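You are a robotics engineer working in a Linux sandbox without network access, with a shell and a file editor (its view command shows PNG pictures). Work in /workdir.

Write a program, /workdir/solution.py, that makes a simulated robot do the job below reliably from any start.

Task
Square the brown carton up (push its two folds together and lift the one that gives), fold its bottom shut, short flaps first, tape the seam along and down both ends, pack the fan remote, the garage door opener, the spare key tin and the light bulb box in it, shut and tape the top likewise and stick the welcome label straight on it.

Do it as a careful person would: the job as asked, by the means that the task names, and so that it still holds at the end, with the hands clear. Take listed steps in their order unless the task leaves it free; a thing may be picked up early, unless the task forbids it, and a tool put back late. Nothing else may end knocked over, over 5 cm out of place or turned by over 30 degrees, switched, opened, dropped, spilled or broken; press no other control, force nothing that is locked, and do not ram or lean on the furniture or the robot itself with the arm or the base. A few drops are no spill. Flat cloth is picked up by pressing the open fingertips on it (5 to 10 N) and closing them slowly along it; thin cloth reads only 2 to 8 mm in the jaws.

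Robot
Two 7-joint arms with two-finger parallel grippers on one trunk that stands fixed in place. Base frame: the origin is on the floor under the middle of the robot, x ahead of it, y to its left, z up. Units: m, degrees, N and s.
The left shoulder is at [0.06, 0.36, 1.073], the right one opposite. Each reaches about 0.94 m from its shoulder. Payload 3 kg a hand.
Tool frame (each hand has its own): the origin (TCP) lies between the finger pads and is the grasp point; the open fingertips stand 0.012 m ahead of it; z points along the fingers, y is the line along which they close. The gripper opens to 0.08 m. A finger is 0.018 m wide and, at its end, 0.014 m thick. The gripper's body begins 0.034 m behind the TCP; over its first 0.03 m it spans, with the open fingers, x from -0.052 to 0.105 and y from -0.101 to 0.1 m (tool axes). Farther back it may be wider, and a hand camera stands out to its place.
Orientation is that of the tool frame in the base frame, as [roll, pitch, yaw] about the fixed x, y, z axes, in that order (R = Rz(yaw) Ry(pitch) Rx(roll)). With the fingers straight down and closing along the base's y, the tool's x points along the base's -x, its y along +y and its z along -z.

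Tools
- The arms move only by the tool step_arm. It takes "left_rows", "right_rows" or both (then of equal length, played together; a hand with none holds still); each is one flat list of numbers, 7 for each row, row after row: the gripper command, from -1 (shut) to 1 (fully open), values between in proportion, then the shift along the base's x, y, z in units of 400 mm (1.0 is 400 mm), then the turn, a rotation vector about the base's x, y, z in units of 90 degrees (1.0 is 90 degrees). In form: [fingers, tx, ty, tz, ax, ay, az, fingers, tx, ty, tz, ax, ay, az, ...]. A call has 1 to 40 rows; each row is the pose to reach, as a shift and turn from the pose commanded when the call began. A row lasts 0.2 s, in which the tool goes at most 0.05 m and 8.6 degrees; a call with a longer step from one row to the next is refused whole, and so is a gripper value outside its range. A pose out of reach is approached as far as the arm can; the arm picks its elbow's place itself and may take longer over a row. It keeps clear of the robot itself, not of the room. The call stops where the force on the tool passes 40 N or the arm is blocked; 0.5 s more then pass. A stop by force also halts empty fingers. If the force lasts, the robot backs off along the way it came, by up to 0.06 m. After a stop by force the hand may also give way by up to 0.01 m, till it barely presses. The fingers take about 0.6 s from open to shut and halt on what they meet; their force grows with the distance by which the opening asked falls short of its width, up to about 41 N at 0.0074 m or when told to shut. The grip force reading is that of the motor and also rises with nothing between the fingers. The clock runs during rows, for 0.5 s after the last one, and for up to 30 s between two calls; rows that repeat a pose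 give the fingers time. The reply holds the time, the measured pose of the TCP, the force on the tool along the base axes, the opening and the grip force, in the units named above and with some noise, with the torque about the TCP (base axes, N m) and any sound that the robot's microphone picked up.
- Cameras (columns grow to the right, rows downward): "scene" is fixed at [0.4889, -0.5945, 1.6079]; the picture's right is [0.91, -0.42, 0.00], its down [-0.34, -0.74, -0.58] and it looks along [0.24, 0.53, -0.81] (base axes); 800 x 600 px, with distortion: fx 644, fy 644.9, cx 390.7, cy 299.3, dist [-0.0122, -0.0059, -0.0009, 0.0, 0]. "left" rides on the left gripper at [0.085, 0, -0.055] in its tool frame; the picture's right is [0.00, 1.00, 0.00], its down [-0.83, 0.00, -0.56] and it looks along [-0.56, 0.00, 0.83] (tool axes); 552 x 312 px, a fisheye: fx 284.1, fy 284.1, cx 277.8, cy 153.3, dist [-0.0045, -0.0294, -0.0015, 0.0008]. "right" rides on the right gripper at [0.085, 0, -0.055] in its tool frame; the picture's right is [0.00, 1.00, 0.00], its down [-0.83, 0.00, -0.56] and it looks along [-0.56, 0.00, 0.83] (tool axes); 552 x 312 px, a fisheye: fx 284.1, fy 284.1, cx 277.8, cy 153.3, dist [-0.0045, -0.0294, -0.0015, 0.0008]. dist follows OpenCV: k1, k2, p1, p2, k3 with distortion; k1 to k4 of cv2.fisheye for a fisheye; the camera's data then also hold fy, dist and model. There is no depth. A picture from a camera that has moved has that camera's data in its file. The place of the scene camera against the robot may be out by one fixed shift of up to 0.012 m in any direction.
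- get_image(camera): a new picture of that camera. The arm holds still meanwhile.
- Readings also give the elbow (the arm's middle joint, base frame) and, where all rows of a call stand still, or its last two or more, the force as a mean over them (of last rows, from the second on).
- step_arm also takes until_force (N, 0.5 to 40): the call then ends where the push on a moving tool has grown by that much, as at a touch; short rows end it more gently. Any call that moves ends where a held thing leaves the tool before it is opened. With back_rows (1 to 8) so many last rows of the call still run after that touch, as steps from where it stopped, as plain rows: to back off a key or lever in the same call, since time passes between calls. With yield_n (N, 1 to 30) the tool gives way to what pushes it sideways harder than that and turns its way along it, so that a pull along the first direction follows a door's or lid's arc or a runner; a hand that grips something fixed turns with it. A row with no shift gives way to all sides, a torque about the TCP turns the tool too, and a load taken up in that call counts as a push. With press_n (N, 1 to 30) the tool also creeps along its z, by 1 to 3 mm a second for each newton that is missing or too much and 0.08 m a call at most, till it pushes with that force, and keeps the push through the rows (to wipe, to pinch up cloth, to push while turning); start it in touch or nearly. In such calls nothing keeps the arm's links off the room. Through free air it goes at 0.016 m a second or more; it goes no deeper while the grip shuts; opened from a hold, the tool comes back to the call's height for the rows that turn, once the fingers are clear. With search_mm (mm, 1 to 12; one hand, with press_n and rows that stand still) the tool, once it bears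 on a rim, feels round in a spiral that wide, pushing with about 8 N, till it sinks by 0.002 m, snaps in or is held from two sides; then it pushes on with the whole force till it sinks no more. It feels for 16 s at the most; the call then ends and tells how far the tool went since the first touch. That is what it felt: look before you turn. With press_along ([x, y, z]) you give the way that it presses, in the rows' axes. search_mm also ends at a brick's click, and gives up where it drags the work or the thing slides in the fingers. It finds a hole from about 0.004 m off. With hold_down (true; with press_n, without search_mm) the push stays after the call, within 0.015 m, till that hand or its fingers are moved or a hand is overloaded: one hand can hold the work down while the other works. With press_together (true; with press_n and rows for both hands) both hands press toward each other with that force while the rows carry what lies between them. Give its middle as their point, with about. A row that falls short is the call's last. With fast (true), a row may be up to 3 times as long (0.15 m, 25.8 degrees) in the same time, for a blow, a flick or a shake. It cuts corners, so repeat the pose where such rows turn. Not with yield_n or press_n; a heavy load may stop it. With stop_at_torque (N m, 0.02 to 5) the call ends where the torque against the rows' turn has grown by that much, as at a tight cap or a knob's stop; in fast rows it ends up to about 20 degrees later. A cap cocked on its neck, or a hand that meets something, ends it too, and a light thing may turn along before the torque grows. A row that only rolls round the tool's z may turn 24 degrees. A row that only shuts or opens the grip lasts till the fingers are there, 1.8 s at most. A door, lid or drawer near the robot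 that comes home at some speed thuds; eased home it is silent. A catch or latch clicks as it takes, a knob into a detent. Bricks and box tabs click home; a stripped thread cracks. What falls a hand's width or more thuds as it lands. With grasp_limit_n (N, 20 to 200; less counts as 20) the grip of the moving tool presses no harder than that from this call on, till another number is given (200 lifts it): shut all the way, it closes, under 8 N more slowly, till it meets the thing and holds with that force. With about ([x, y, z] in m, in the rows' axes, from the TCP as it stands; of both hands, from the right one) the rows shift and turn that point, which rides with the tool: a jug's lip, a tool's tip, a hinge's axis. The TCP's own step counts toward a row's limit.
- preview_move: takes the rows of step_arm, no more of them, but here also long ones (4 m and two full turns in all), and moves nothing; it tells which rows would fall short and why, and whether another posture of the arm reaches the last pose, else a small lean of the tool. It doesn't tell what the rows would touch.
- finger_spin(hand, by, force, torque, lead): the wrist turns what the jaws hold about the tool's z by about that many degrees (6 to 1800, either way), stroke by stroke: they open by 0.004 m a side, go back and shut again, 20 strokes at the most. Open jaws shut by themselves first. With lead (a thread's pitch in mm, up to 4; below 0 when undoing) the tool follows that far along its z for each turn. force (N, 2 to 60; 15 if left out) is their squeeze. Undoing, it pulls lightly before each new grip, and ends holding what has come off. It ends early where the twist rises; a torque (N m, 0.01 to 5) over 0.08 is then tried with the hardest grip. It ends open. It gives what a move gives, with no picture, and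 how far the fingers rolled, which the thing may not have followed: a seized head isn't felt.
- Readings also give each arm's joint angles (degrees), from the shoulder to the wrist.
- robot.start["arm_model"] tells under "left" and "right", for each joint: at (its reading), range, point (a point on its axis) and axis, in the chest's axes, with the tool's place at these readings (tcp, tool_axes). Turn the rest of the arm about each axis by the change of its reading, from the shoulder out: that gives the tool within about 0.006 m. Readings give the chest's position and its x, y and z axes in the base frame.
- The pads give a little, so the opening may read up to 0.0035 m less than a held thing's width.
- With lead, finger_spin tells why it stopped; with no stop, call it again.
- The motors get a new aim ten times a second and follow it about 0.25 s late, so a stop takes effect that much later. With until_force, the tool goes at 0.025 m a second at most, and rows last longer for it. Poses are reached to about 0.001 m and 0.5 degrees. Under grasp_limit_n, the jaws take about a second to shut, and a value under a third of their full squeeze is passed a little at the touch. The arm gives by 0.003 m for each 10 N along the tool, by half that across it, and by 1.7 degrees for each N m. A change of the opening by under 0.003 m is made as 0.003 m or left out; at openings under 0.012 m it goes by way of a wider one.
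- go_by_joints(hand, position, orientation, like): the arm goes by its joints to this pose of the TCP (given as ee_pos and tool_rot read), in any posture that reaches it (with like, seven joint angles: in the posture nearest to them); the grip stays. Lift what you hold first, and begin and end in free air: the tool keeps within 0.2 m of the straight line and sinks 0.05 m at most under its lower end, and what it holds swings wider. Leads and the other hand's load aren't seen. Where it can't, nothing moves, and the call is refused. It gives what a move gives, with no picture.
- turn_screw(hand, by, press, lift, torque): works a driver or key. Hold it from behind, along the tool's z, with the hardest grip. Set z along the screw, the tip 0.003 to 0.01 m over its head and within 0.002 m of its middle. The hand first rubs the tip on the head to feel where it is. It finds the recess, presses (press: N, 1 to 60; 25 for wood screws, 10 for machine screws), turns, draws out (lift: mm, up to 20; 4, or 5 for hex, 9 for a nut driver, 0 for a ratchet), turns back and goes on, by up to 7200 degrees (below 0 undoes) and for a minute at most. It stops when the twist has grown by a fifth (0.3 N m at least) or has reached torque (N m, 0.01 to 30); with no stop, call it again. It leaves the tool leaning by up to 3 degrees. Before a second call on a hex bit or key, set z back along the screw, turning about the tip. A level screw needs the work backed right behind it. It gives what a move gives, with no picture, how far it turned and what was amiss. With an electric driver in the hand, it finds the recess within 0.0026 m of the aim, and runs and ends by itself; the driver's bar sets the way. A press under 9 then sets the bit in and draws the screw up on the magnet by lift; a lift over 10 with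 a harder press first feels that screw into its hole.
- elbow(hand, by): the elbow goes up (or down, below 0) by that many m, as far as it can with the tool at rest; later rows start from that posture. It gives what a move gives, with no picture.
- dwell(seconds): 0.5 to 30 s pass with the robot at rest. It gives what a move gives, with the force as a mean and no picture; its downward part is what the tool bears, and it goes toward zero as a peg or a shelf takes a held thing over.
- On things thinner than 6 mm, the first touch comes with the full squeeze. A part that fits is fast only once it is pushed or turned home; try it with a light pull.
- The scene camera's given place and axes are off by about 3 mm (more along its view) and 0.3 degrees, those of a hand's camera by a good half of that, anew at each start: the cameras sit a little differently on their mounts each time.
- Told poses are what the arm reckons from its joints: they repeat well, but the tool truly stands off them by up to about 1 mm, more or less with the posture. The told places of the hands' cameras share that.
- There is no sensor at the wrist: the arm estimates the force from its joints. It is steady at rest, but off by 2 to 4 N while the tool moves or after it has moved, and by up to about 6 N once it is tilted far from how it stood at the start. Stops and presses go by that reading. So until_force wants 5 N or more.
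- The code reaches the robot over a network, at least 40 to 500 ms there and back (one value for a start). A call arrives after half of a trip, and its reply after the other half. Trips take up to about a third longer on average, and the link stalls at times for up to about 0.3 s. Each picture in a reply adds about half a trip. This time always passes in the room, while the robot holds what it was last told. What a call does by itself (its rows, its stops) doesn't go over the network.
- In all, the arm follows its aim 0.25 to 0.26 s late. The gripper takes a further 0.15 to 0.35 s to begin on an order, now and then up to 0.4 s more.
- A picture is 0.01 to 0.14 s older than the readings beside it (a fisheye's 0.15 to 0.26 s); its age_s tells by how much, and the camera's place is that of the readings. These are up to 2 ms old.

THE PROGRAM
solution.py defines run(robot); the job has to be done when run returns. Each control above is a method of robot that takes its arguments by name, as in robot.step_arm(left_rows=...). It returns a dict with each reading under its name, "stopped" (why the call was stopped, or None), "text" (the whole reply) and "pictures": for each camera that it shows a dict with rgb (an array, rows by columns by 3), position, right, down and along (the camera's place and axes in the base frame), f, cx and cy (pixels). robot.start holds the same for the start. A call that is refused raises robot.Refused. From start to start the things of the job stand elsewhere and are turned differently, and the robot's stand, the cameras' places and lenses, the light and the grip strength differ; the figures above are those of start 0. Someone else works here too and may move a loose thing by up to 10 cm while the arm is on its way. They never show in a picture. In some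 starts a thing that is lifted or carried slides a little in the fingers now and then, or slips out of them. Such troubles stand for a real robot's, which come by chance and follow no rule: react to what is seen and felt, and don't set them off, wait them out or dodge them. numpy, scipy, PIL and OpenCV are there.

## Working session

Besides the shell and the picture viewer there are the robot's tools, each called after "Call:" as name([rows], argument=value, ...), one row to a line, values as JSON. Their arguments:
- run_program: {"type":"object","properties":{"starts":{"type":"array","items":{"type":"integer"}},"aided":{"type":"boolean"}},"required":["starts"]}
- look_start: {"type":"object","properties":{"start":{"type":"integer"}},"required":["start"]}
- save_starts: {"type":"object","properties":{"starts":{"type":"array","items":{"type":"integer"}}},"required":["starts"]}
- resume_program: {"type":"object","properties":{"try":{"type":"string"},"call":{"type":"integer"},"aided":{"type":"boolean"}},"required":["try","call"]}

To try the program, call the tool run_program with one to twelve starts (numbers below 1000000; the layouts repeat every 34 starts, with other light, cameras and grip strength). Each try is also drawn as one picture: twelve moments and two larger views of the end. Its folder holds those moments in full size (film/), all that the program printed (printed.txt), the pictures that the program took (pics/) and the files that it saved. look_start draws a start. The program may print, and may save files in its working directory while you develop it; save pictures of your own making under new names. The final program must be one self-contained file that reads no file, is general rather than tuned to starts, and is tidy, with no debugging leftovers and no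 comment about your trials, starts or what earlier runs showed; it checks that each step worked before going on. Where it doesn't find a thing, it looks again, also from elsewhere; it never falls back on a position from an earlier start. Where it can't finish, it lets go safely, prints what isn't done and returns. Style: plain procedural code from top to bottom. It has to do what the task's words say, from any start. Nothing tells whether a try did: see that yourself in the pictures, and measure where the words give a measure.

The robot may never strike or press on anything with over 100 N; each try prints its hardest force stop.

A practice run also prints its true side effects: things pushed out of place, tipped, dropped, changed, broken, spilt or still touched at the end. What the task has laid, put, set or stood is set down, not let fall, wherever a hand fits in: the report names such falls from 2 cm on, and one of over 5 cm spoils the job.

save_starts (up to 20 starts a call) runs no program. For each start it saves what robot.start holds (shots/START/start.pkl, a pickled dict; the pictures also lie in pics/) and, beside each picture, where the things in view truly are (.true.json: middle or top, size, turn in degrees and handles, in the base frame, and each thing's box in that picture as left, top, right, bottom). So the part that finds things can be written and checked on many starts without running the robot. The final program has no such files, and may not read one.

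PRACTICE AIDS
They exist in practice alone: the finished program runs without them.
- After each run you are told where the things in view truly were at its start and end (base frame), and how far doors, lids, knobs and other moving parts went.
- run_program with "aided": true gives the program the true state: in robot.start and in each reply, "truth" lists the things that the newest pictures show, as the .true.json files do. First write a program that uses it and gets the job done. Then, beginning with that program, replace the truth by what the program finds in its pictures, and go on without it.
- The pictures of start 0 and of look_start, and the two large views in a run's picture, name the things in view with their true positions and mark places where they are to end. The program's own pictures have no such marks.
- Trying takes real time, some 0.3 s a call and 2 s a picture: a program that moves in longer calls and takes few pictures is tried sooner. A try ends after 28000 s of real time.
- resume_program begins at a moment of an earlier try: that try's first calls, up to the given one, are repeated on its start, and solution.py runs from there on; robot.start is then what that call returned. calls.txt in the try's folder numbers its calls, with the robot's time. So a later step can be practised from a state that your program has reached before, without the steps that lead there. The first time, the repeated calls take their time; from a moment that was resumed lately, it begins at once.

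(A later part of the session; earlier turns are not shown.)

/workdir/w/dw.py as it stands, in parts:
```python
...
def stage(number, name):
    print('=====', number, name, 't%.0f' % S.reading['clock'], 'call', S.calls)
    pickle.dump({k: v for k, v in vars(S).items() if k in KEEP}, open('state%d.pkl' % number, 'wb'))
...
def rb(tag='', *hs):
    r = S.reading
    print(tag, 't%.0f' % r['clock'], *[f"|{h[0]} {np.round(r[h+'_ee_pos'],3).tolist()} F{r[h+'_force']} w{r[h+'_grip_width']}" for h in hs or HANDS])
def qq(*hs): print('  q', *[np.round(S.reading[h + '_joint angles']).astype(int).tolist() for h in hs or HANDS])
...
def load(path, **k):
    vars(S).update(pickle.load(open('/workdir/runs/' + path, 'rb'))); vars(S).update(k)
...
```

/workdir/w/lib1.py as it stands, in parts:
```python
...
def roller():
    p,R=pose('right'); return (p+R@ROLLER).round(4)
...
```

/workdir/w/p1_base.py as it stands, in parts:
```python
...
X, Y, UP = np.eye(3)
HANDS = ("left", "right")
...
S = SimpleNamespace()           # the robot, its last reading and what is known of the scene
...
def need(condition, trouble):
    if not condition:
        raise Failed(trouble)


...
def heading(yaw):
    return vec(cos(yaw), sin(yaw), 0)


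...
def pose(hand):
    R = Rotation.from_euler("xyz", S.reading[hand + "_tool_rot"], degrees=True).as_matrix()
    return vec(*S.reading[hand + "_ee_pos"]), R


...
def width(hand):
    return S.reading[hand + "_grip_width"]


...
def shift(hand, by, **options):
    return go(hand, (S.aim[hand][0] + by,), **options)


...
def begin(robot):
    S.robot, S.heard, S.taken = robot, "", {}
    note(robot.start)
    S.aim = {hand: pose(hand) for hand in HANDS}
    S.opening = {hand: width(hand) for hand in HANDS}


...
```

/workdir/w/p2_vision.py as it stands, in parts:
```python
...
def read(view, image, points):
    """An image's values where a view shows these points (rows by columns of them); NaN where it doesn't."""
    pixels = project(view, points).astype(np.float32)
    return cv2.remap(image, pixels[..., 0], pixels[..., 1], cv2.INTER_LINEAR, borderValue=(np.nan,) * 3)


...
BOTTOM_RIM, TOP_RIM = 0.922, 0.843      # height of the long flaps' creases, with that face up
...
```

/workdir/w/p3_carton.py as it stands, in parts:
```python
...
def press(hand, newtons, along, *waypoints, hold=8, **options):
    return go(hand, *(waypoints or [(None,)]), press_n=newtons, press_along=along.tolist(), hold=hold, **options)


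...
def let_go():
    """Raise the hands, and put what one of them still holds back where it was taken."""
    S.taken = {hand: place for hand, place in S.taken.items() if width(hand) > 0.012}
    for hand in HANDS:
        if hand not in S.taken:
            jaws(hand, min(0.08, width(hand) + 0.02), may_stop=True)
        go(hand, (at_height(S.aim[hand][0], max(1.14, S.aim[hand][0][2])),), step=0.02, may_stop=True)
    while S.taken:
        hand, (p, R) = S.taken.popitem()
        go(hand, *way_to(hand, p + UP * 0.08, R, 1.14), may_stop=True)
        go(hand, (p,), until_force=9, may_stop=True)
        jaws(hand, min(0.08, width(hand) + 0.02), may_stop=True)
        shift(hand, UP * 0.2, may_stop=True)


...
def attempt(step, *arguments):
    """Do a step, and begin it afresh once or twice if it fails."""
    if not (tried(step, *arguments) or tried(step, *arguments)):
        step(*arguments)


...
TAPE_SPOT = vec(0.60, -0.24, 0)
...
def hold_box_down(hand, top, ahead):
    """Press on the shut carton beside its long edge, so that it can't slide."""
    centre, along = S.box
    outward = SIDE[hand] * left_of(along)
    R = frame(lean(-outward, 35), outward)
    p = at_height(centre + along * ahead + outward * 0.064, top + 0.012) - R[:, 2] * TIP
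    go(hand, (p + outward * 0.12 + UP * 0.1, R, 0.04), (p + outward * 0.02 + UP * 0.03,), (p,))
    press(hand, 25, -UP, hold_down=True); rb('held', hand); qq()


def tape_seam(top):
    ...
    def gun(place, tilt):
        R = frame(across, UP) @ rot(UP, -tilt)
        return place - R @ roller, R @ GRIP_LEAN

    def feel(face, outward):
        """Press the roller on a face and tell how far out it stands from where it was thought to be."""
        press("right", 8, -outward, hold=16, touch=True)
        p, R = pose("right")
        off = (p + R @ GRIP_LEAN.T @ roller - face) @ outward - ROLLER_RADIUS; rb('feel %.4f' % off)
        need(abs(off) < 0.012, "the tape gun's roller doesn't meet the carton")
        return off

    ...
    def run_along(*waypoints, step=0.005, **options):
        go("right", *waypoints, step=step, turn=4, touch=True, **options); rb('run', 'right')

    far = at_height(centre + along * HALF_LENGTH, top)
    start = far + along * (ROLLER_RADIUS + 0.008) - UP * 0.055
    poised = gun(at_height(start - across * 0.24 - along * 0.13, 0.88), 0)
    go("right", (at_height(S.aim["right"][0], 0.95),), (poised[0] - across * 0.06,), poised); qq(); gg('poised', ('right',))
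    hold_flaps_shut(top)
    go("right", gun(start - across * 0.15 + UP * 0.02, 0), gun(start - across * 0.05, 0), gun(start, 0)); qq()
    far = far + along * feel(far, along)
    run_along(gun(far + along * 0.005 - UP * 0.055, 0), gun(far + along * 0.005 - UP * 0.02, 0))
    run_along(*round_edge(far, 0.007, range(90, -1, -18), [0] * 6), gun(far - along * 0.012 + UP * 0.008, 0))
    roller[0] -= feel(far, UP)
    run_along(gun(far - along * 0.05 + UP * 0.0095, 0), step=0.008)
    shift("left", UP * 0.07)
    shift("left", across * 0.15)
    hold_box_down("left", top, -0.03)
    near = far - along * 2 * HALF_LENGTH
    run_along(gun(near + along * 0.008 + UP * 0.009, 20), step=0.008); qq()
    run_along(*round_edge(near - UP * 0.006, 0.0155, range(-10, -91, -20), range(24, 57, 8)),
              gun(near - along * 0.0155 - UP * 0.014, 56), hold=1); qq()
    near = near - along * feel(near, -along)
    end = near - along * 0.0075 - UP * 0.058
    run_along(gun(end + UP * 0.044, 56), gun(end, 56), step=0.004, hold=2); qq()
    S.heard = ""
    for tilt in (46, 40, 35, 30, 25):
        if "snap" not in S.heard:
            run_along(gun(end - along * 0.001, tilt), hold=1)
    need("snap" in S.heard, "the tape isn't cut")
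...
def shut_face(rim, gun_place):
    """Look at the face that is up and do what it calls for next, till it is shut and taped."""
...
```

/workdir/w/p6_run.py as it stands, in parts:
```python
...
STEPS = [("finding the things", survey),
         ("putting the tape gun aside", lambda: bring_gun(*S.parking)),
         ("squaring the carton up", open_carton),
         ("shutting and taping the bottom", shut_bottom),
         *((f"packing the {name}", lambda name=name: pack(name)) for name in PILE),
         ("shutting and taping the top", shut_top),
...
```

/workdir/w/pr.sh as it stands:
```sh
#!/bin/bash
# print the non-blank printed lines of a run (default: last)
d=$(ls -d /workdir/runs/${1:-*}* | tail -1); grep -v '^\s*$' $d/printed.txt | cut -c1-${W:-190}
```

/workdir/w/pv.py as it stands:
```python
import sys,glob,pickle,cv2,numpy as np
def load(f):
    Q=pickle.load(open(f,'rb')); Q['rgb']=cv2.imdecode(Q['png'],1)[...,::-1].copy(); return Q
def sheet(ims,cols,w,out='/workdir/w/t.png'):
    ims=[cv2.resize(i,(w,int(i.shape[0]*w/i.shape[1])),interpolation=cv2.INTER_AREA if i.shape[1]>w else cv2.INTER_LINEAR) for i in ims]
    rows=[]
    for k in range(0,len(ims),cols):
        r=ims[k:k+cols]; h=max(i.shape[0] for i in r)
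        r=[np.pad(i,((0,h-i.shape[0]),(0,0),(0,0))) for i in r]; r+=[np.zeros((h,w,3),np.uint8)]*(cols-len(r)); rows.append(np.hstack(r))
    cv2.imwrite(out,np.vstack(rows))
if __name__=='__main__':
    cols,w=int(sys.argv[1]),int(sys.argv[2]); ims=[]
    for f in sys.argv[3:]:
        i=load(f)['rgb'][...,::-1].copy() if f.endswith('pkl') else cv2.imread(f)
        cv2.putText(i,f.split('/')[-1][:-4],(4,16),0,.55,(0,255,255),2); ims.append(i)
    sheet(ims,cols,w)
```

```bash
cd /workdir; w/pr.sh 077_start53 | sed -n '/===== 1/,$p' | grep -v ' pic ' | cut -c1-175 | awk '!/^   carton/ || (++n<30)' | head -90
```

```text
===== 1 putting the tape gun aside t50 call 23
   locate tape gun sure 0.99 [ 0.6872 -0.5399] -1.2 err [-3.8  0.1] 0.8
grip t60 |r [0.647, -0.557, 0.768] F[0.3, 2.4, 0.8] w0.0221
   GUN taken centre [-3.  -1.5 13. ] handle [ -7.  -1. -15.] ff 23.9 M [-0.3, 0.19, -0.16]  bbf=0 btf=0 bw=178 rbf=-0 rtf=-0 rw=2
   GUN put centre [-2.  -1.5 13. ] handle [ -6.  -0. -16.] ff 24.1 M [-0.36, 0.18, 0.02] 
set t68 |r [0.62, -0.817, 0.768] F[1.9, 1.8, 0.1] w0.0601
   locate tape gun sure 0.99 [ 0.6594 -0.7994] 0.1 err [-3.6  1.6] 0.1
===== 2 squaring the carton up t73 call 37
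   locate flat carton sure 0.96 [ 0.6427 -0.2146] -82.2 
   locate flat carton sure 0.99 [ 0.6018 -0.3793] -90.8 
push -0.016 t110 |l [0.606, -0.174, 0.755] F[-1.3, 11.4, 3.9] w0.0401 |r [0.601, -0.523, 0.768] F[0.4, -13.6, 1.1] w0.08
push -0.032 t116 |l [0.608, -0.168, 0.755] F[-1.9, 25.8, 8.0] w0.0401 |r [0.602, -0.515, 0.777] F[-0.9, -28.4, 2.6] w0.08
gave True t120 |l [0.606, -0.175, 0.754] F[-0.1, 6.2, 1.2] w0.0399 |r [0.601, -0.492, 0.861] F[1.3, -6.2, 4.1] w0.08
100 t127 |l [0.609, -0.121, 0.753] F[0.2, 12.8, -0.6] w0.0399 |r [0.604, -0.34, 0.916] F[0.4, -13.8, 3.8] w0.08
133 t135 |l [0.607, 0.05, 1.04] F[0.1, -0.8, 0.3] w0.0399 |r [0.605, -0.258, 0.879] F[1.8, -1.1, 4.6] w0.0798
===== 3 shutting and taping the bottom t148 call 67
   carton [0.81]
BOX [ 0.6035 -0.3119] yaw -91.4 skew -1.8 err [79.1 -0. ] 0.6 true skew -1.9  bbf=0 btf=0 bw=88.1 lbf=0 lw=91.9 rbf=-0 rtf=-0 rw=91.9
  q [34, 39, -5, 109, 118, 63, -6] [-11, 49, -33, 100, 77, 112, -10]
rolled t167 |l [0.648, -0.194, 0.889] F[1.3, 11.5, -1.3] w0.0401 |r [0.64, -0.448, 0.889] F[2.0, -11.2, 2.7] w0.0399
  q [32, 61, 0, 69, 95, 71, 107] [-5, 58, -32, 80, 75, 124, 87]
   carton [0.88 0.79 0.55 0.52 0.48]
BOX [ 0.5979 -0.3205] yaw -90.7 skew 0.7 err [-1.6 -0.2] 0.3 true skew 0.6  bbf=0 fbf=0.1 lbf=0 ltf=0 lw=89.4 rbf=-0 rtf=-0 rw=89.4
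stage open
short t195 |l [0.608, -0.237, 0.908] F[-0.9, -5.3, 6.5] w0.0
short t206 |r [0.608, -0.405, 0.906] F[0.5, 2.4, 7.4] w0.0
   carton [0.77 0.9  0.66 0.56 0.63]
BOX [ 0.5975 -0.3229] yaw -91.3 skew 1.1 err [-2.  -0.9] -0.3 true skew 1.1  bbf=0 bw=91.1 fbf=0.1 lbf=90.8 ltf=0 lw=88.9 rbf=90.2 rtf=-0 rw=88.9
stage short flaps in
pinch t224 |r [0.516, -0.321, 0.988] F[-0.8, -1.1, 0.8] w0.0032
   carton [0.67 0.87 0.74 0.57 0.56]
BOX [ 0.5996 -0.2409] yaw 7.7 skew 2.2 err [-2.4 -0.1] -0.3 true skew 2.4  bbf=0 bw=92.4 fbf=-0.2 lbf=90.8 lw=87.6 rbf=90.2
stage short flaps in
pinch t246 |l [0.493, -0.173, 0.992] F[-3.3, -0.3, 2.0] w0.0029
pinch t263 |l [0.515, -0.335, 0.992] F[-4.1, 0.2, 2.8] w0.0032
   carton [0.45 0.49 0.68 0.91 0.52]
BOX [ 0.5992 -0.2423] yaw 7.7 skew 2.6 err [-3.3 -0.6] 0.7 true skew 2.4  bbf=40.6 bw=92.4 fbf=40.5 lbf=90.7 lw=87.6 rbf=90.1
stage creased
   locate tape gun sure 1.00 [ 0.66   -0.7996] 0.2 err [-3.   1.4] 0.2
grip t300 |r [0.62, -0.817, 0.769] F[0.0, 0.9, 1.8] w0.0221
   GUN taken centre [-2.  -1.5 13. ] handle [ -6.  -1. -15.] ff 23.6 M [-0.37, 0.27, -0.09] 
   STOP stopped in row 9 (right hand): the held thing left the tool; the commanded pose is now the measured one
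Letting go, as a move of the right hand ended early (stopped in row 9 (right hand): the held thing left the tool; the commanded pose is now the measured one).
FAILED Failed('a move of the right hand ended early (stopped in row 9 (right hand): the held thing left the tool; the commanded pose is now the measured one)') ['tape:1111', '
 t304 |l [0.42, 0.3, 1.12] F[0.2, -0.2, 1.5] w0.08 |r [0.651, -0.663, 1.012] F[0.3, 1.3, -0.9] w0.0
  q [21, -35, -10, 144, -6, 71, 15] [-31, 17, 3, 110, 11, 40, -36]
   carton [0.47 0.51 0.69 0.9  0.58]
BOX [ 0.5992 -0.2424] yaw 7.7 skew 2.6 err [-3.2 -0.7] 0.7 true skew 2.4  bbf=40.6 bw=92.4 fbf=40.5 lbf=90.7 lw=87.6 rbf=90.1
stage creased
   locate tape gun sure 0.97 [ 0.6146 -0.7091] 11.4 err [-3.4  0.9] 0.4
   locate tape gun sure 0.99 [ 0.6145 -0.709 ] 11.5 err [-3.5  1. ] 0.5
grip t331 |r [0.579, -0.734, 0.769] F[0.7, 0.4, -0.1] w0.0221
   GUN taken centre [-2.  -1.5 13. ] handle [ -7.  -1. -16.] ff 24.4 M [-0.32, 0.11, -0.05]  ftf=0.4
  q [20, -35, -9, 145, -5, 70, 14] [-38, 40, 14, 78, 51, 109, 54]
   GUN poised centre [-2.   0.5 12. ] handle [ -7.   0. -17.] ff 24.1 M [-0.01, 0.01, -0.13]  bbf=40.6 bw=92.4 fbf=40.5 lbf=90.7 lw=87.6 rbf=90.1 rw=87.6
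shut t358 |l [0.538, -0.252, 0.938] F[-0.6, -0.7, 19.5] w0.0283
  q [60, 46, -2, 74, -39, 57, -84] [-18, 45, 21, 74, 58, 86, 64]
feel -0.0012 t364 |l [0.538, -0.252, 0.938] F[-1.1, -0.1, 19.8] w0.0283 |r [0.753, -0.221, 1.052] F[5.1, -1.1, -2.5] w0.0221
run t366 |r [0.749, -0.224, 1.086] F[3.9, -2.1, -5.1] w0.0225
run t370 |r [0.733, -0.224, 1.117] F[6.0, -0.4, 1.9] w0.0231
feel -0.0025 t374 |l [0.538, -0.252, 0.938] F[-0.5, -0.8, 19.4] w0.0283 |r [0.732, -0.224, 1.117] F[6.5, -0.6, 4.6] w0.0231
run t375 |r [0.695, -0.23, 1.114] F[6.1, -0.8, 4.7] w0.0273
held t386 |l [0.56, -0.175, 0.892] F[-0.4, -0.6, 0.5] w0.0403
  q [38, 37, 10, 101, 47, 20, -79] [-24, 27, 22, 94, 62, 88, 61]
run t393 |r [0.463, -0.262, 1.11] F[0.3, -2.0, -3.8] w0.0218
  q [37, 38, 11, 101, 48, 19, -80] [-31, -14, 16, 142, 70, 96, 26]
run t401 |r [0.34, -0.278, 1.034] F[-0.6, -1.0, -3.8] w0.0218
  q [37, 38, 11, 101, 48, 19, -80] [-34, -26, 7, 168, 69, 98, -23]
feel -0.0281 t405 |l [0.56, -0.174, 0.878] F[-0.1, -2.0, -0.7] w0.0403 |r [0.372, -0.274, 1.034] F[1.1, -0.4, -4.8] w0.0218
Letting go, as the tape gun's roller doesn't meet the carton.
FAILED Failed("the tape gun's roller doesn't meet the carton") ['tape:1111', 'tape_seam:1095', 'feel:1068', 'need:29']
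 t405 |l [0.56, -0.174, 0.878] F[-0.1, -2.0, -0.7] w0.0403 |r [0.372, -0.274, 1.034] F[1.1, -0.4, -4.8] w0.0218
  q [37, 38, 11, 101, 48, 19, -80] [-32, -20, 9, 163, 72, 95, -23]
   STOP stopped in row 3 (right hand): the force on the tool changed by as much as was asked; the commanded pose now lies on the row's line, as far along as t
   carton [0.04 0.06 0.04 0.03 0.03]
   carton [0.04 0.05 0.03 0.03 0.11]
   carton [0.05 0.02 0.04 0.01 0.  ]
   carton [0.05 0.05 0.05 0.1  0.04]
   carton [0.04 0.05 0.02 0.02 0.05]
   carton [0.07 0.05 0.09 0.07 0.07]
   carton [0.04 0.05 0.05 0.07 0.04]
   carton [0.05 0.05 0.03 0.04 0.14]
   carton [0.02 0.04 0.04 0.04 0.05]
   carton [0.02 0.06 0.03 0.05 0.07]
   carton [0.06 0.   0.04 0.03 0.  ]
   carton [0.1  0.17 0.14 0.15 0.12]
   carton [0.04 0.05 0.04 0.04 0.06]
   carton [0.09 0.09 0.03 0.05 0.07]
   carton [0.06 0.1  0.04 0.04 0.03]
   carton [0.05 0.02 0.06 0.06 0.15]
```

```bash
cd /workdir; w/pr.sh 077_start36 | sed -n '/stage creased/,$p' | grep -v ' pic ' | cut -c1-175 | awk '!/^   carton/ || (++n<5)' | head -50
```

```text
stage creased
   locate tape gun sure 0.99 [ 0.6599 -0.801 ] 0.4 err [-1.1 -1. ] 0.4
grip t288 |r [0.62, -0.818, 0.769] F[0.5, -0.4, 0.3] w0.022
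   GUN taken centre [ 0.  -0.5 11. ] handle [ -4.   0. -14.] ff 27.8 M [0.05, 0.25, -0.02] 
  q [20, -35, -9, 144, -6, 71, 14] [-32, 39, 6, 77, 55, 111, 53]
   GUN poised centre [-1.  -0.5 13. ] handle [ -5.   0. -14.] ff 27.4 M [0.36, 0.14, -0.47]  bbf=40.5 fbf=40.6 ftf=0.8 lbf=90.1 lw=87.7 rbf=90.5 rw=87.7
shut t313 |l [0.54, -0.248, 0.938] F[-0.4, -1.1, 20.3] w0.0276
  q [59, 45, -2, 75, -40, 56, -84] [-14, 44, 14, 74, 62, 89, 63]
feel -0.0039 t320 |l [0.54, -0.248, 0.938] F[-0.9, -0.5, 20.4] w0.0276 |r [0.75, -0.218, 1.052] F[3.9, -0.6, -6.0] w0.022
run t322 |r [0.747, -0.219, 1.086] F[4.3, -2.7, -6.2] w0.0224
run t325 |r [0.73, -0.221, 1.116] F[5.3, -0.7, 1.1] w0.023
feel -0.0035 t329 |l [0.54, -0.248, 0.938] F[-0.7, -0.9, 20.2] w0.0276 |r [0.73, -0.221, 1.116] F[5.2, -1.1, 4.5] w0.023
run t330 |r [0.692, -0.226, 1.114] F[5.8, -0.6, 5.3] w0.0276
held t339 |l [0.561, -0.173, 0.893] F[-1.9, -1.0, 0.5] w0.0395
  q [37, 37, 11, 101, 46, 20, -79] [-18, 26, 14, 94, 65, 90, 60]
run t346 |r [0.461, -0.258, 1.108] F[-0.3, -2.6, -5.6] w0.0219
  q [37, 38, 12, 101, 47, 19, -80] [-23, -14, 9, 143, 69, 94, 27]
run t354 |r [0.339, -0.275, 1.034] F[-0.4, -3.0, -4.6] w0.0219
  q [37, 38, 12, 101, 47, 19, -80] [-27, -26, 1, 168, 68, 95, -22]
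feel -0.0114 t358 |l [0.561, -0.173, 0.878] F[-2.1, -1.3, 1.0] w0.0395 |r [0.356, -0.273, 1.034] F[-1.5, -1.8, -4.5] w0.0219
run t361 |r [0.359, -0.272, 0.994] F[-0.2, -1.9, -5.2] w0.0219
  q [37, 38, 12, 101, 47, 19, -80] [-24, -14, 2, 165, 71, 91, -29]
run t363 |r [0.382, -0.269, 1.014] F[-0.9, -2.7, -5.7] w0.0219
run t365 |r [0.398, -0.267, 1.024] F[-1.1, -2.9, -4.5] w0.0219
run t366 |r [0.412, -0.265, 1.031] F[0.0, -2.2, -6.6] w0.0219
run t368 |r [0.427, -0.263, 1.037] F[-0.6, -2.9, -4.5] w0.0219
run t370 |r [0.441, -0.261, 1.042] F[-0.8, -1.8, -5.0] w0.0219
Letting go, as the tape isn't cut.
FAILED Failed("the tape isn't cut") ['tape:1111', 'tape_seam:1102', 'need:29']
 t370 |l [0.561, -0.173, 0.878] F[-0.9, -3.2, 0.1] w0.0395 |r [0.441, -0.261, 1.042] F[-0.8, -1.8, -5.0] w0.0219
  q [37, 38, 12, 101, 47, 19, -80] [-21, -10, 7, 149, 69, 90, 12]
   carton [0.04 0.06 0.05 0.07 0.02]
   carton [0.07 0.06 0.04 0.03 0.03]
   carton [0.05 0.05 0.06 0.06 0.06]
   carton [0.12 0.19 0.1  0.09 0.04]
FAILED Failed("the carton isn't to be seen as it should be") ['shut_bottom:1411', 'shut_face:1132', 'see_face:737', 'see_carton:732']
 t442 |l [0.461, -0.092, 1.193] F[-0.9, -1.8, -0.8] w0.0794 |r [0.461, -0.546, 1.193] F[0.4, -0.1, -0.7] w0.08
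  q [43, -3, 5, 109, 4, 57, -13] [-28, -22, -4, 125, 16, 78, -93]
Stopped: the carton isn't to be seen as it should be. Not done: shutting and taping the bottom, packing the spare key tin, packing the garage door opener, packing the fan remo
```

```bash
cd /workdir/w; cat > ed.py <<'E'
def sub(path, old, new, count=1):
    s = open(path).read(); assert old in s, (path, old[:60]); open(path, 'w').write(s.replace(old, new, count))
def between(path, a, b, new):
    s = open(path).read(); i = s.index(a); j = s.index(b, i) if b else len(s); open(path, 'w').write(s[:i] + new + s[j:])
P1, P2, P3, P4, P5, P6 = 'p1_base.py p2_vision.py p3_carton.py p4_pack.py p5_label.py p6_run.py'.split()
E
python - <<'E'
from ed import *
between(P3, '    run_along(gun(far + along * 0.005 - UP * 0.055, 0)', '    shift("left", UP * 0.07)', '''    run_along(gun(far + along * 0.005 - UP * 0.055, 0), gun(far + along * 0.005 - UP * 0.005, 0))
    run_along(gun(far + along * 0.005 + UP * 0.021, 0), gun(far - along * 0.02 + UP * 0.021, 0))
    roller[0] -= feel(far, UP)
    run_along(gun(far - along * 0.055 + UP * 0.0095, 0), step=0.008)
    need(width("right") < 0.0235, "the tape gun's roller is caught")
''')
sub(P3, 'near - UP * 0.006, 0.0155, range', 'near - UP * 0.007, 0.017, range')
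sub(P3, 'gun(near - along * 0.0155 - UP * 0.014, 56)', 'gun(near - along * 0.017 - UP * 0.014, 56)')
sub(P3, '''    for hand in HANDS:
        if hand not in S.taken:''', '''    for hand in reversed(HANDS):
        if hand not in S.taken:''')
sub(P3, '''press(hand, 25, -UP, hold_down=True); rb('held', hand); qq()''', '''press(hand, 25, -UP, hold_down=True); rb('held', hand); qq()
    need(abs(pose(hand)[0][2] - top - 0.014) < 0.008, "the carton isn't under the hand")''')
open('dw.py', 'a').write('''def resume(robot, path, number, first=None, last=99, **k):
    begin(robot); load(path, **k)
    for n, (name, step) in enumerate(STEPS):
        if number <= n <= last: stage(n, name); (first if first and n == number else step)()
''')
E
cat > e1.py <<'E'
def run(robot):
    resume(robot, '077_start53/state3.pkl', 3, lambda: (shut_face(BOTTOM_RIM, S.parking), attempt(tip_on_end), attempt(tip_upright)), box=(TAPE_SPOT, heading(8)))
E
./mk.sh; awk '$2>285 && $2<302' ../runs/077_start53/calls.txt | tr '\n' ';'
```

```text
123 285.2 s get_image;124 288.9 s step_arm;125 292.6 s step_arm;126 292.8 s get_image;127 295.7 s step_arm;128 298.8 s step_arm;129 300.1 s step_arm;130 301.6 s step_arm;131 301.7 s get_image;
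```

Call:
resume_program(try="077_start53", call=123, aided=true)

```text
start 53: the program ran to its end; ended at 1149 s after 432 calls; force stops 0; side effects: none; picture: runs/078_start53/film.png
truly, at the start (base frame, m): brown carton middle [0.634, -0.133, 0.742], turned -83.0 degrees; fan remote middle [0.723, 0.176, 0.75], turned -26.0 degrees; brown carton inside top [0.59, -0.139, 0.823], turned -83.0 degrees; garage door opener middle [0.478, 0.138, 0.75], turned 42.0 degrees; spare key tin middle [0.593, 0.082, 0.752], turned 43.0 degrees; light bulb box middle [0.679, 0.067, 0.759], turned -82.0 degrees; welcome label middle [0.821, 0.051, 0.815], turned -100.0 degrees; brown carton back bottom flap middle [0.564, -0.304, 0.751], turned to 0.0 degrees (shut 90.0, open 0.0); brown carton back wall middle [0.654, -0.292, 0.751], turned to 178.0 degrees (shut 90.0, open 0.0); brown carton right bottom flap middle [0.571, -0.333, 0.745], turned to -0.0 degrees (shut 90.0, open 0.0); brown carton right wall middle [0.658, -0.322, 0.745], turned to 2.0 degrees (shut 90.0, open 0.0); brown carton front bottom flap middle [0.543, -0.145, 0.742], turned to 0.0 degrees (shut 90.0, open 0.0); brown carton left bottom flap middle [0.543, -0.115, 0.748], turned to 0.0 degrees (shut 90.0, open 0.0); brown carton back top flap middle [0.745, -0.28, 0.751], turned to 0.0 degrees (shut 90.0, open 0.0); brown carton left wall middle [0.63, -0.103, 0.748], turned to 2.0 degrees (shut 90.0, open 0.0); brown carton front top flap middle [0.724, -0.122, 0.742], turned to 0.0 degrees (shut 90.0, open 0.0)
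truly, at the end (base frame, m): brown carton middle [0.609, -0.315, 0.871], turned 6.0 degrees; fan remote middle [0.723, 0.176, 0.75], turned -26.0 degrees; brown carton inside top [0.6, -0.234, 0.916], turned 6.0 degrees; garage door opener middle [0.478, 0.138, 0.75], turned 42.0 degrees; spare key tin middle [0.593, 0.082, 0.752], turned 43.0 degrees; light bulb box middle [0.679, 0.067, 0.759], turned -82.0 degrees; welcome label middle [0.821, 0.051, 0.815], turned -100.0 degrees; globe bulb middle [0.53, 0.438, 0.772], turned -90.0 degrees; finial nut middle [0.53, 0.482, 0.774], turned -90.0 degrees; center post middle [0.53, 0.525, 0.791], turned -90.0 degrees; brown carton front bottom flap middle [0.604, -0.275, 0.922], turned to 90.3 degrees (shut 90.0, open 0.0)
truly, parts that move: brown carton back bottom flap turns from 90 (shut) to 0 (open) degrees: 0 at the start, 0 to 90.4 on the way, 90.3 at the end; brown carton back wall turns from 90 (shut) to 0 (open) degrees: 178 at the start, 45 to 178 on the way, 89.6 at the end; brown carton right bottom flap turns from 90 (shut) to 0 (open) degrees: -0 at the start, -0 to 150.4 on the way, 90.7 at the end; brown carton right wall turns from 90 (shut) to 0 (open) degrees: 2 at the start, 2 to 135 on the way, 90.4 at the end; brown carton front bottom flap turns from 90 (shut) to 0 (open) degrees: 0 at the start, -0.3 to 90.4 on the way, 90.3 at the end; brown carton left bottom flap turns from 90 (shut) to 0 (open) degrees: 0 at the start, 0 to 151.4 on the way, 90.9 at the end; brown carton back top flap turns from 90 (shut) to 0 (open) degrees: 0 at the start, -0.7 to 4.9 on the way, 1.2 at the end; brown carton left wall turns from 90 (shut) to 0 (open) degrees: 2 at the start, 2 to 135 on the way, 90.4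 at the end
87, -8]
FAILED Failed("the carton's flaps can't be shut and taped") ['run:1567', 'resume:1565', '<lambda>:1567', 'shut_face:1146']
 t1149 |l [0.42, 0.3, 1.14] F[-0.9, -0.5, 0.9] w0.08 |r [0.57, -0.666, 1.14] F[-0.3, 0.3, 0.3] w0.08
  q [88, -71, -50, 137, -47, 100, 56] [3, 19, -40, 86, 10, 92, -8]
```

```bash
cd /workdir; w/pr.sh | grep -v ' pic ' | cut -c1-165 | awk '!/^   carton/ || (++n<8)' | grep -v '^  q' | head -150
```

```text
===== 3 shutting and taping the bottom t285 call 0
   carton [0.44 0.49 0.68 0.9  0.58]
BOX [ 0.5991 -0.2421] yaw 7.8 skew 2.7 err [-3.4 -0.4] 0.8 true skew 2.4  bbf=40.6 bw=92.4 fbf=40.5 lbf=90.7 lw=87.6 rbf=90.1
stage creased
   locate tape gun sure 1.00 [ 0.6598 -0.7995] 0.1 err [-3.2  1.5] 0.1
grip t302 |r [0.62, -0.817, 0.769] F[0.0, 1.3, 1.7] w0.0218
   GUN taken centre [-1.  -1.5 14. ] handle [ -6.  -1. -16.] ff 23.8 M [-0.45, 0.11, -0.06] 
   STOP stopped in row 9 (right hand): the held thing left the tool; the commanded pose is now the measured one
Letting go, as a move of the right hand ended early (stopped in row 9 (right hand): the held thing left the tool; the commanded pose is now the measured one).
FAILED Failed('a move of the right hand ended early (stopped in row 9 (right hand): the held thing left the tool; the commanded pose is now the measured one)') ['tap
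 t306 |l [0.42, 0.3, 1.12] F[-0.8, 0.2, 0.5] w0.08 |r [0.653, -0.653, 1.015] F[-0.4, 1.2, 0.6] w0.0
   carton [0.46 0.53 0.7  0.83 0.51]
BOX [ 0.5988 -0.2419] yaw 7.7 skew 2.6 err [-3.7 -0.2] 0.7 true skew 2.4  bbf=40.6 bw=92.4 fbf=40.5 lbf=90.7 lw=87.6 rbf=90.1
stage creased
   locate tape gun sure 0.97 [ 0.5977 -0.729 ] 21.0 err [-3.3  1. ] 1.0
   locate tape gun sure 0.99 [ 0.5976 -0.729 ] 20.8 err [-3.4  1. ] 0.8
grip t333 |r [0.566, -0.759, 0.77] F[0.1, 1.1, 0.9] w0.0218
   GUN taken centre [-1.  -1.5 14. ] handle [ -6.   0. -15.] ff 24.3 M [-0.38, 0.48, -0.11]  ftf=0.4
   GUN poised centre [-1.   0.5 13. ] handle [ -6.   1. -16.] ff 24.2 M [0.06, 0.14, -0.1]  bbf=40.6 bw=92.4 fbf=40.5 lbf=90.7 lw=87.6 rbf=90.1 rw=87.6
shut t359 |l [0.538, -0.252, 0.938] F[-1.6, -0.6, 19.9] w0.0283
feel -0.0011 t366 |l [0.538, -0.251, 0.938] F[-1.8, -0.3, 19.8] w0.0283 |r [0.752, -0.221, 1.052] F[5.3, -1.0, -4.2] w0.0221
run t369 |r [0.749, -0.222, 1.101] F[4.8, -0.4, -4.6] w0.0225
run t372 |r [0.723, -0.225, 1.128] F[-0.1, -1.8, -3.5] w0.0221
feel 0.0023 t376 |l [0.538, -0.251, 0.938] F[-1.5, -0.7, 19.6] w0.0283 |r [0.723, -0.225, 1.121] F[1.8, -2.5, 4.0] w0.0218
run t378 |r [0.69, -0.23, 1.121] F[4.0, -1.2, 5.6] w0.0218
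held t387 |l [0.56, -0.177, 0.938] F[-5.3, -0.3, 25.2] w0.0397
run t393 |r [0.462, -0.261, 1.12] F[2.5, 0.4, 5.9] w0.0223
run t401 |r [0.335, -0.278, 1.039] F[1.6, 0.1, -4.1] w0.0221
feel -0.0103 t405 |l [0.56, -0.177, 0.938] F[-4.6, -1.4, 24.3] w0.0399 |r [0.353, -0.275, 1.038] F[-2.4, -0.4, -3.9] w0.0231
run t409 |r [0.354, -0.275, 0.997] F[-2.3, -1.4, -5.6] w0.0233
run t411 |r [0.378, -0.272, 1.02] F[-2.1, -1.4, -3.9] w0.0233
   GUN put centre [-3.  -1.5 15. ] handle [ -8.  -1. -14.] ff 23.6 M [-0.34, 0.2, -0.12]  bbf=90.3 btf=0.6 bw=89.5 fbf=90.3 lbf=90.8 lw=90.5 rbf=90.6 rw=90.5
set t428 |r [0.62, -0.817, 0.77] F[-0.4, 1.6, -0.5] w0.0601
   carton [0.44 0.54 0.55 0.57 0.91]
BOX [ 0.5994 -0.2417] yaw 6.2 skew -0.6 err [-1.4  0.3] 0.2 true skew -0.5  bbf=90.3 bw=89.5 fbf=90.3 lbf=90.8 lw=90.5 rbf=90.6
stage shut
TAPE [1.  0.  0.2]
   locate tape gun sure 1.00 [ 0.6625 -0.7995] 0.3 err [-3.5  1.5] 0.3
grip t461 |r [0.622, -0.817, 0.768] F[0.6, 2.0, 2.0] w0.0221
   GUN taken centre [-1.  -1.5 14. ] handle [ -6.  -1. -14.] ff 24.2 M [-0.44, 0.13, -0.13] 
   GUN poised centre [-2.   0.5 13. ] handle [ -7.   1. -16.] ff 24.2 M [0.0, 0.03, -0.11]  bbf=90.3 bw=89.5 fbf=90.3 lbf=90.8 ltf=0 lw=90.5 rbf=90.6 rw=90.5
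shut t486 |l [0.537, -0.249, 0.938] F[-4.7, 0.2, 19.8] w0.0283
feel -0.0019 t492 |l [0.537, -0.249, 0.938] F[-4.9, 0.4, 19.9] w0.0283 |r [0.753, -0.224, 1.052] F[4.0, -0.3, -3.1] w0.0221
run t495 |r [0.748, -0.226, 1.101] F[4.5, -0.8, -2.5] w0.0225
run t498 |r [0.723, -0.228, 1.127] F[1.4, -1.6, -3.5] w0.0221
feel 0.0033 t502 |l [0.537, -0.249, 0.938] F[-4.0, -0.2, 19.4] w0.0283 |r [0.722, -0.228, 1.122] F[2.6, -0.7, 4.0] w0.0218
run t504 |r [0.69, -0.231, 1.122] F[2.1, -0.4, 7.6] w0.0218
held t514 |l [0.562, -0.175, 0.938] F[-5.3, -0.6, 24.8] w0.0399
run t520 |r [0.461, -0.257, 1.12] F[2.0, -0.3, 7.0] w0.0223
run t528 |r [0.333, -0.271, 1.04] F[0.5, -0.2, -3.5] w0.0218
feel -0.0111 t532 |l [0.562, -0.176, 0.938] F[-5.4, -0.8, 25.9] w0.0399 |r [0.351, -0.268, 1.039] F[-3.3, -0.7, -2.1] w0.0231
run t536 |r [0.354, -0.269, 0.997] F[-0.7, -0.4, -3.9] w0.0235
run t538 |r [0.378, -0.267, 1.02] F[-3.2, -1.5, -2.9] w0.0235
run t539 |r [0.393, -0.265, 1.031] F[-9.4, -2.0, 4.5] w0.0239
run t541 |r [0.408, -0.263, 1.04] F[-12.4, -1.9, 8.0] w0.025
run t543 |r [0.422, -0.262, 1.048] F[-11.4, -2.8, 11.6] w0.0258
run t544 |r [0.438, -0.26, 1.054] F[-11.7, -3.2, 15.7] w0.0267
Letting go, as the tape isn't cut.
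FAILED Failed("the tape isn't cut") ['tape:1113', 'tape_seam:1104', 'need:29']
 t544 |l [0.564, -0.174, 0.938] F[-1.5, -0.6, 23.5] w0.0399 |r [0.438, -0.26, 1.054] F[-11.7, -3.2, 15.7] w0.0267
   carton [0.46 0.52 0.54 0.56 0.91]
BOX [ 0.5988 -0.2413] yaw 6.8 skew -0.4 err [-0.7  0.8] -0.2 true skew -0.4  bbf=90.3 bw=89.6 fbf=90.3 lbf=90.9 lw=90.4 rbf=90.7
stage shut
TAPE [1.   0.   0.07]
   locate tape gun sure 0.99 [ 0.6655 -0.7991] -0.2 err [-3.5  1.9] 0.8
grip t594 |r [0.625, -0.816, 0.769] F[-0.5, 1.0, 1.1] w0.0221
   GUN taken centre [-1.  -1.5 13. ] handle [ -6.  -1. -16.] ff 24.2 M [-0.2, 0.22, 0.05] 
   GUN poised centre [-2.   0.5 13. ] handle [ -7.   1. -16.] ff 24.2 M [-0.01, 0.13, -0.02]  bbf=90.3 bw=89.6 fbf=90.3 lbf=90.9 ltf=0 lw=90.4 rbf=90.7 rw=90.4
   STOP stopped in row 15 (right hand): the held thing left the tool; the commanded pose is now the measured one
shut t620 |l [0.538, -0.249, 0.938] F[-3.4, -0.5, 20.8] w0.0279
feel -0.0143 t626 |l [0.538, -0.249, 0.938] F[-2.3, -0.9, 20.5] w0.0281 |r [0.743, -0.223, 1.051] F[1.4, -2.6, 0.1] w0.0
Letting go, as the tape gun's roller doesn't meet the carton.
FAILED Failed("the tape gun's roller doesn't meet the carton") ['tape:1113', 'tape_seam:1084', 'feel:1069', 'need:29']
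 t626 |l [0.538, -0.249, 0.938] F[-2.3, -0.9, 20.5] w0.0281 |r [0.743, -0.223, 1.051] F[1.4, -2.6, 0.1] w0.0
   carton [0.45 0.51 0.54 0.56 0.86]
BOX [ 0.5975 -0.2347] yaw 6.9 skew 0.0 err [-2.4 -0.7] 0.9 true skew -0.4  bbf=90.3 bw=89.6 fbf=90.3 lbf=90.9 lw=90.4 rbf=90.7
stage shut
TAPE [1. 0. 0.]
   locate tape gun sure 0.00 [ 0.5255 -0.9391] -6.0 err [-295.5 -508.1] -71.0
   locate tape gun sure 0.03 [0.5765 0.0504] 61.4 err [-244.5  481.4] -3.6
   locate tape gun sure 0.29 [ 0.8461 -0.2714] 87.1 
   locate tape gun sure 0.05 [0.5581 0.1064] -37.9 
   locate tape gun sure 0.39 [ 0.8468 -0.336 ] 85.3 
   locate tape gun sure 0.06 [0.6072 0.0266] 145.3 
   locate tape gun sure 0.10 [ 0.8885 -0.4554] -85.0 err [ 67.5 -24.4] 30.0
Letting go, as the tape gun can't be found.
FAILED Failed("the tape gun can't be found") ['tape:1111', 'see:715', 'search:678']
 t686 |l [0.42, 0.3, 1.12] F[-0.7, 0.1, 1.6] w0.08 |r [0.57, -0.667, 1.108] F[0.1, 0.7, 1.3] w0.08
   carton [0.44 0.51 0.54 0.56 0.85]
BOX [ 0.5981 -0.2352] yaw 6.9 skew 0.0 err [-1.8 -1.2] 0.9 true skew -0.4  bbf=90.3 bw=89.6 fbf=90.3 lbf=90.9 lw=90.4 rbf=90.7
stage shut
TAPE [1.   0.   0.07]
   locate tape gun sure 0.00 [ 0.5255 -0.9391] -6.0 err [-295.5 -508.1] -71.0
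   locate tape gun sure 0.04 [0.6092 0.0538] 110.3 err [-211.8  484.8] 45.3
   locate tape gun sure 0.30 [ 0.8464 -0.2609] 87.2 
   locate tape gun sure 0.03 [0.5859 0.0544] 61.0 
   locate tape gun sure 0.36 [ 0.8499 -0.339 ] 82.6 
   locate tape gun sure 0.06 [0.6082 0.0266] 145.2 
   locate tape gun sure 0.10 [ 0.8889 -0.4551] -85.4 err [ 67.9 -24.1] 29.6
Letting go, as the tape gun can't be found.
FAILED Failed("the tape gun can't be found") ['tape:1111', 'see:715', 'search:678']
 t741 |l [0.421, 0.3, 1.121] F[0.2, -0.5, 0.9] w0.08 |r [0.569, -0.667, 1.108] F[0.4, -1.6, 1.6] w0.08
   carton [0.44 0.5  0.53 0.55 0.86]
BOX [ 0.598  -0.2352] yaw 6.8 skew 0.1 err [-1.9 -1.2] 0.8 true skew -0.4  bbf=90.3 bw=89.6 fbf=90.3 lbf=90.9 lw=90.4 rbf=90.7
stage shut
   STOP stopped in row 10 (left hand): the arm was blocked (arm near the other arm); the commanded pose is now the measured one
TAPE [1.   0.   0.18]
   locate tape gun sure 0.00 [ 0.5255 -0.9391] -6.0 err [-295.5 -508.1] -71.0
   locate tape gun sure 0.03 [0.5522 0.1035] -38.5 err [-268.8  534.5] 76.5
   locate tape gun sure 0.23 [ 0.8715 -0.4487] -93.4 
   locate tape gun sure 0.04 [0.5779 0.1259] -81.0 
   locate tape gun sure 0.22 [ 0.8557 -0.3363] 72.7 
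   locate tape gun sure 0.05 [0.6112 0.0385] 164.5 
   locate tape gun sure 0.10 [ 0.8885 -0.456 ] -85.4 err [ 67.5 -25. ] 29.6
Letting go, as the tape gun can't be found.
FAILED Failed("the tape gun can't be found") ['tape:1111', 'see:715', 'search:678']
 t801 |l [0.42, 0.3, 1.12] F[-0.2, -1.0, 1.5] w0.08 |r [0.569, -0.666, 1.107] F[-0.5, -1.0, 1.4] w0.08
BOX [ 0.5976 -0.2348] yaw 6.9 skew 0.0 err [-2.4 -0.8] 0.9 true skew -0.4  bbf=90.3 bw=89.6 fbf=90.3 lbf=90.9 lw=90.4 rbf=90.7
stage shut
TAPE [1.   0.   0.23]
   locate tape gun sure 0.00 [ 0.5255 -0.9391] -6.0 err [-295.5 -508.1] -71.0
   locate tape gun sure 0.03 [0.6101 0.0527] 110.4 err [-210.9  483.7] 45.4
   locate tape gun sure 0.24 [ 0.872  -0.4367] -93.9 
   locate tape gun sure 0.04 [0.5587 0.0774] 5.9 
   locate tape gun sure 0.37 [ 0.8503 -0.3398] 82.2 
   locate tape gun sure 0.06 [0.6082 0.0268] 145.2 
   locate tape gun sure 0.09 [ 0.8886 -0.4555] -85.6 err [ 67.6 -24.5] 29.4
Letting go, as the tape gun can't be found.
FAILED Failed("the tape gun can't be found") ['tape:1111', 'see:715', 'search:678']
 t859 |l [0.42, 0.299, 1.12] F[-0.1, -0.7, 1.7] w0.08 |r [0.569, -0.667, 1.108] F[-0.3, 0.1, 0.7] w0.08
BOX [ 0.5982 -0.2351] yaw 6.9 skew 0.0 err [-1.8 -1.1] 0.9 true skew -0.4  bbf=90.3 bw=89.6 fbf=90.3 lbf=90.9 lw=90.4 rbf=90.7
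stage shut
TAPE [1.   0.   0.17]
   locate tape gun sure 0.00 [ 0.5255 -0.9391] -6.0 err [-295.5 -508.1] -71.0
   locate tape gun sure 0.04 [0.6099 0.0529] 110.4 err [-211.1  483.9] 45.4
   locate tape gun sure 0.29 [ 0.8476 -0.2591] 86.6 
   locate tape gun sure 0.05 [0.5569 0.1092] -38.5 
   locate tape gun sure 0.39 [ 0.8546 -0.3408] 78.3 
   locate tape gun sure 0.06 [0.6077 0.0264] 145.3 
   locate tape gun sure 0.10 [ 0.889  -0.4561] -85.7 err [ 68.  -25.1] 29.3
Letting go, as the tape gun can't be found.
FAILED Failed("the tape gun can't be found") ['tape:1111', 'see:715', 'search:678']
 t914 |l [0.42, 0.3, 1.12] F[0.8, -0.8, 1.4] w0.08 |r [0.57, -0.667, 1.107] F[0.2, -2.3, 2.7] w0.08
BOX [ 0.5984 -0.235 ] yaw 6.8 skew 0.0 err [-1.5 -1. ] 0.8 true skew -0.4  bbf=90.3 bw=89.6 fbf=90.3 lbf=90.9 lw=90.4 rbf=90.7
stage shut
TAPE [1.   0.   0.14]
   locate tape gun sure 0.00 [ 0.5255 -0.9391] -6.0 err [-295.5 -508.1] -71.0
   locate tape gun sure 0.03 [0.5517 0.1037] -38.4 err [-269.3  534.7] 76.6
   locate tape gun sure 0.30 [ 0.8462 -0.271 ] 86.9 
   locate tape gun sure 0.04 [0.5583 0.1102] -38.1 
```

```bash
cd /workdir/runs/078_start53; grep -v '^\s*$' printed.txt | grep -B6 -E "^TAPE" | grep -E "pic|TAPE|  q" | head -18 | tr '\n' ' '; grep -B3 -m1 "sure 0.10" printed.txt | cut -c1-100
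```

```text
  q [50, 19, 5, 113, 0, 26, -4]   pic 14 left   q [-15, 39, 23, 76, 5, 78, -119]   pic 15 right TAPE [1.  0.  0.2]   q [50, 20, 5, 113, -1, 26, -3]   pic 21 left   q [-10, 38, 16, 77, 10, 77, -122]   pic 22 right TAPE [1.   0.   0.07]   q [67, 19, -13, 114, 11, 25, -11]   pic 28 left   q [-6, 37, 10, 77, 14, 78, -123]   pic 29 right TAPE [1. 0. 0.]   q [78, 21, -24, 113, 20, 27, -17]   pic 39 left   q [9, 38, -10, 76, 26, 81, -129]   pic 35 right
   locate tape gun sure 0.06 [0.6072 0.0266] 145.3 
  pic 36 right
   locate tape gun sure 0.10 [ 0.8885 -0.4554] -85.0 err [ 67.5 -24.4] 30.0
```

```bash
cd /workdir/runs/078_start53; python ../../w/pv.py 3 500 v014_left.pkl v015_right.pkl v012_left.pkl v021_left.pkl v022_right.pkl v036_right.pkl; ls film
```

```text
00_0s.png
01_40s.png
02_80s.png
03_127s.png
04_180s.png
05_258s.png
06_401s.png
07_561s.png
08_737s.png
09_861s.png
10_1008s.png
11_1149s.png
```

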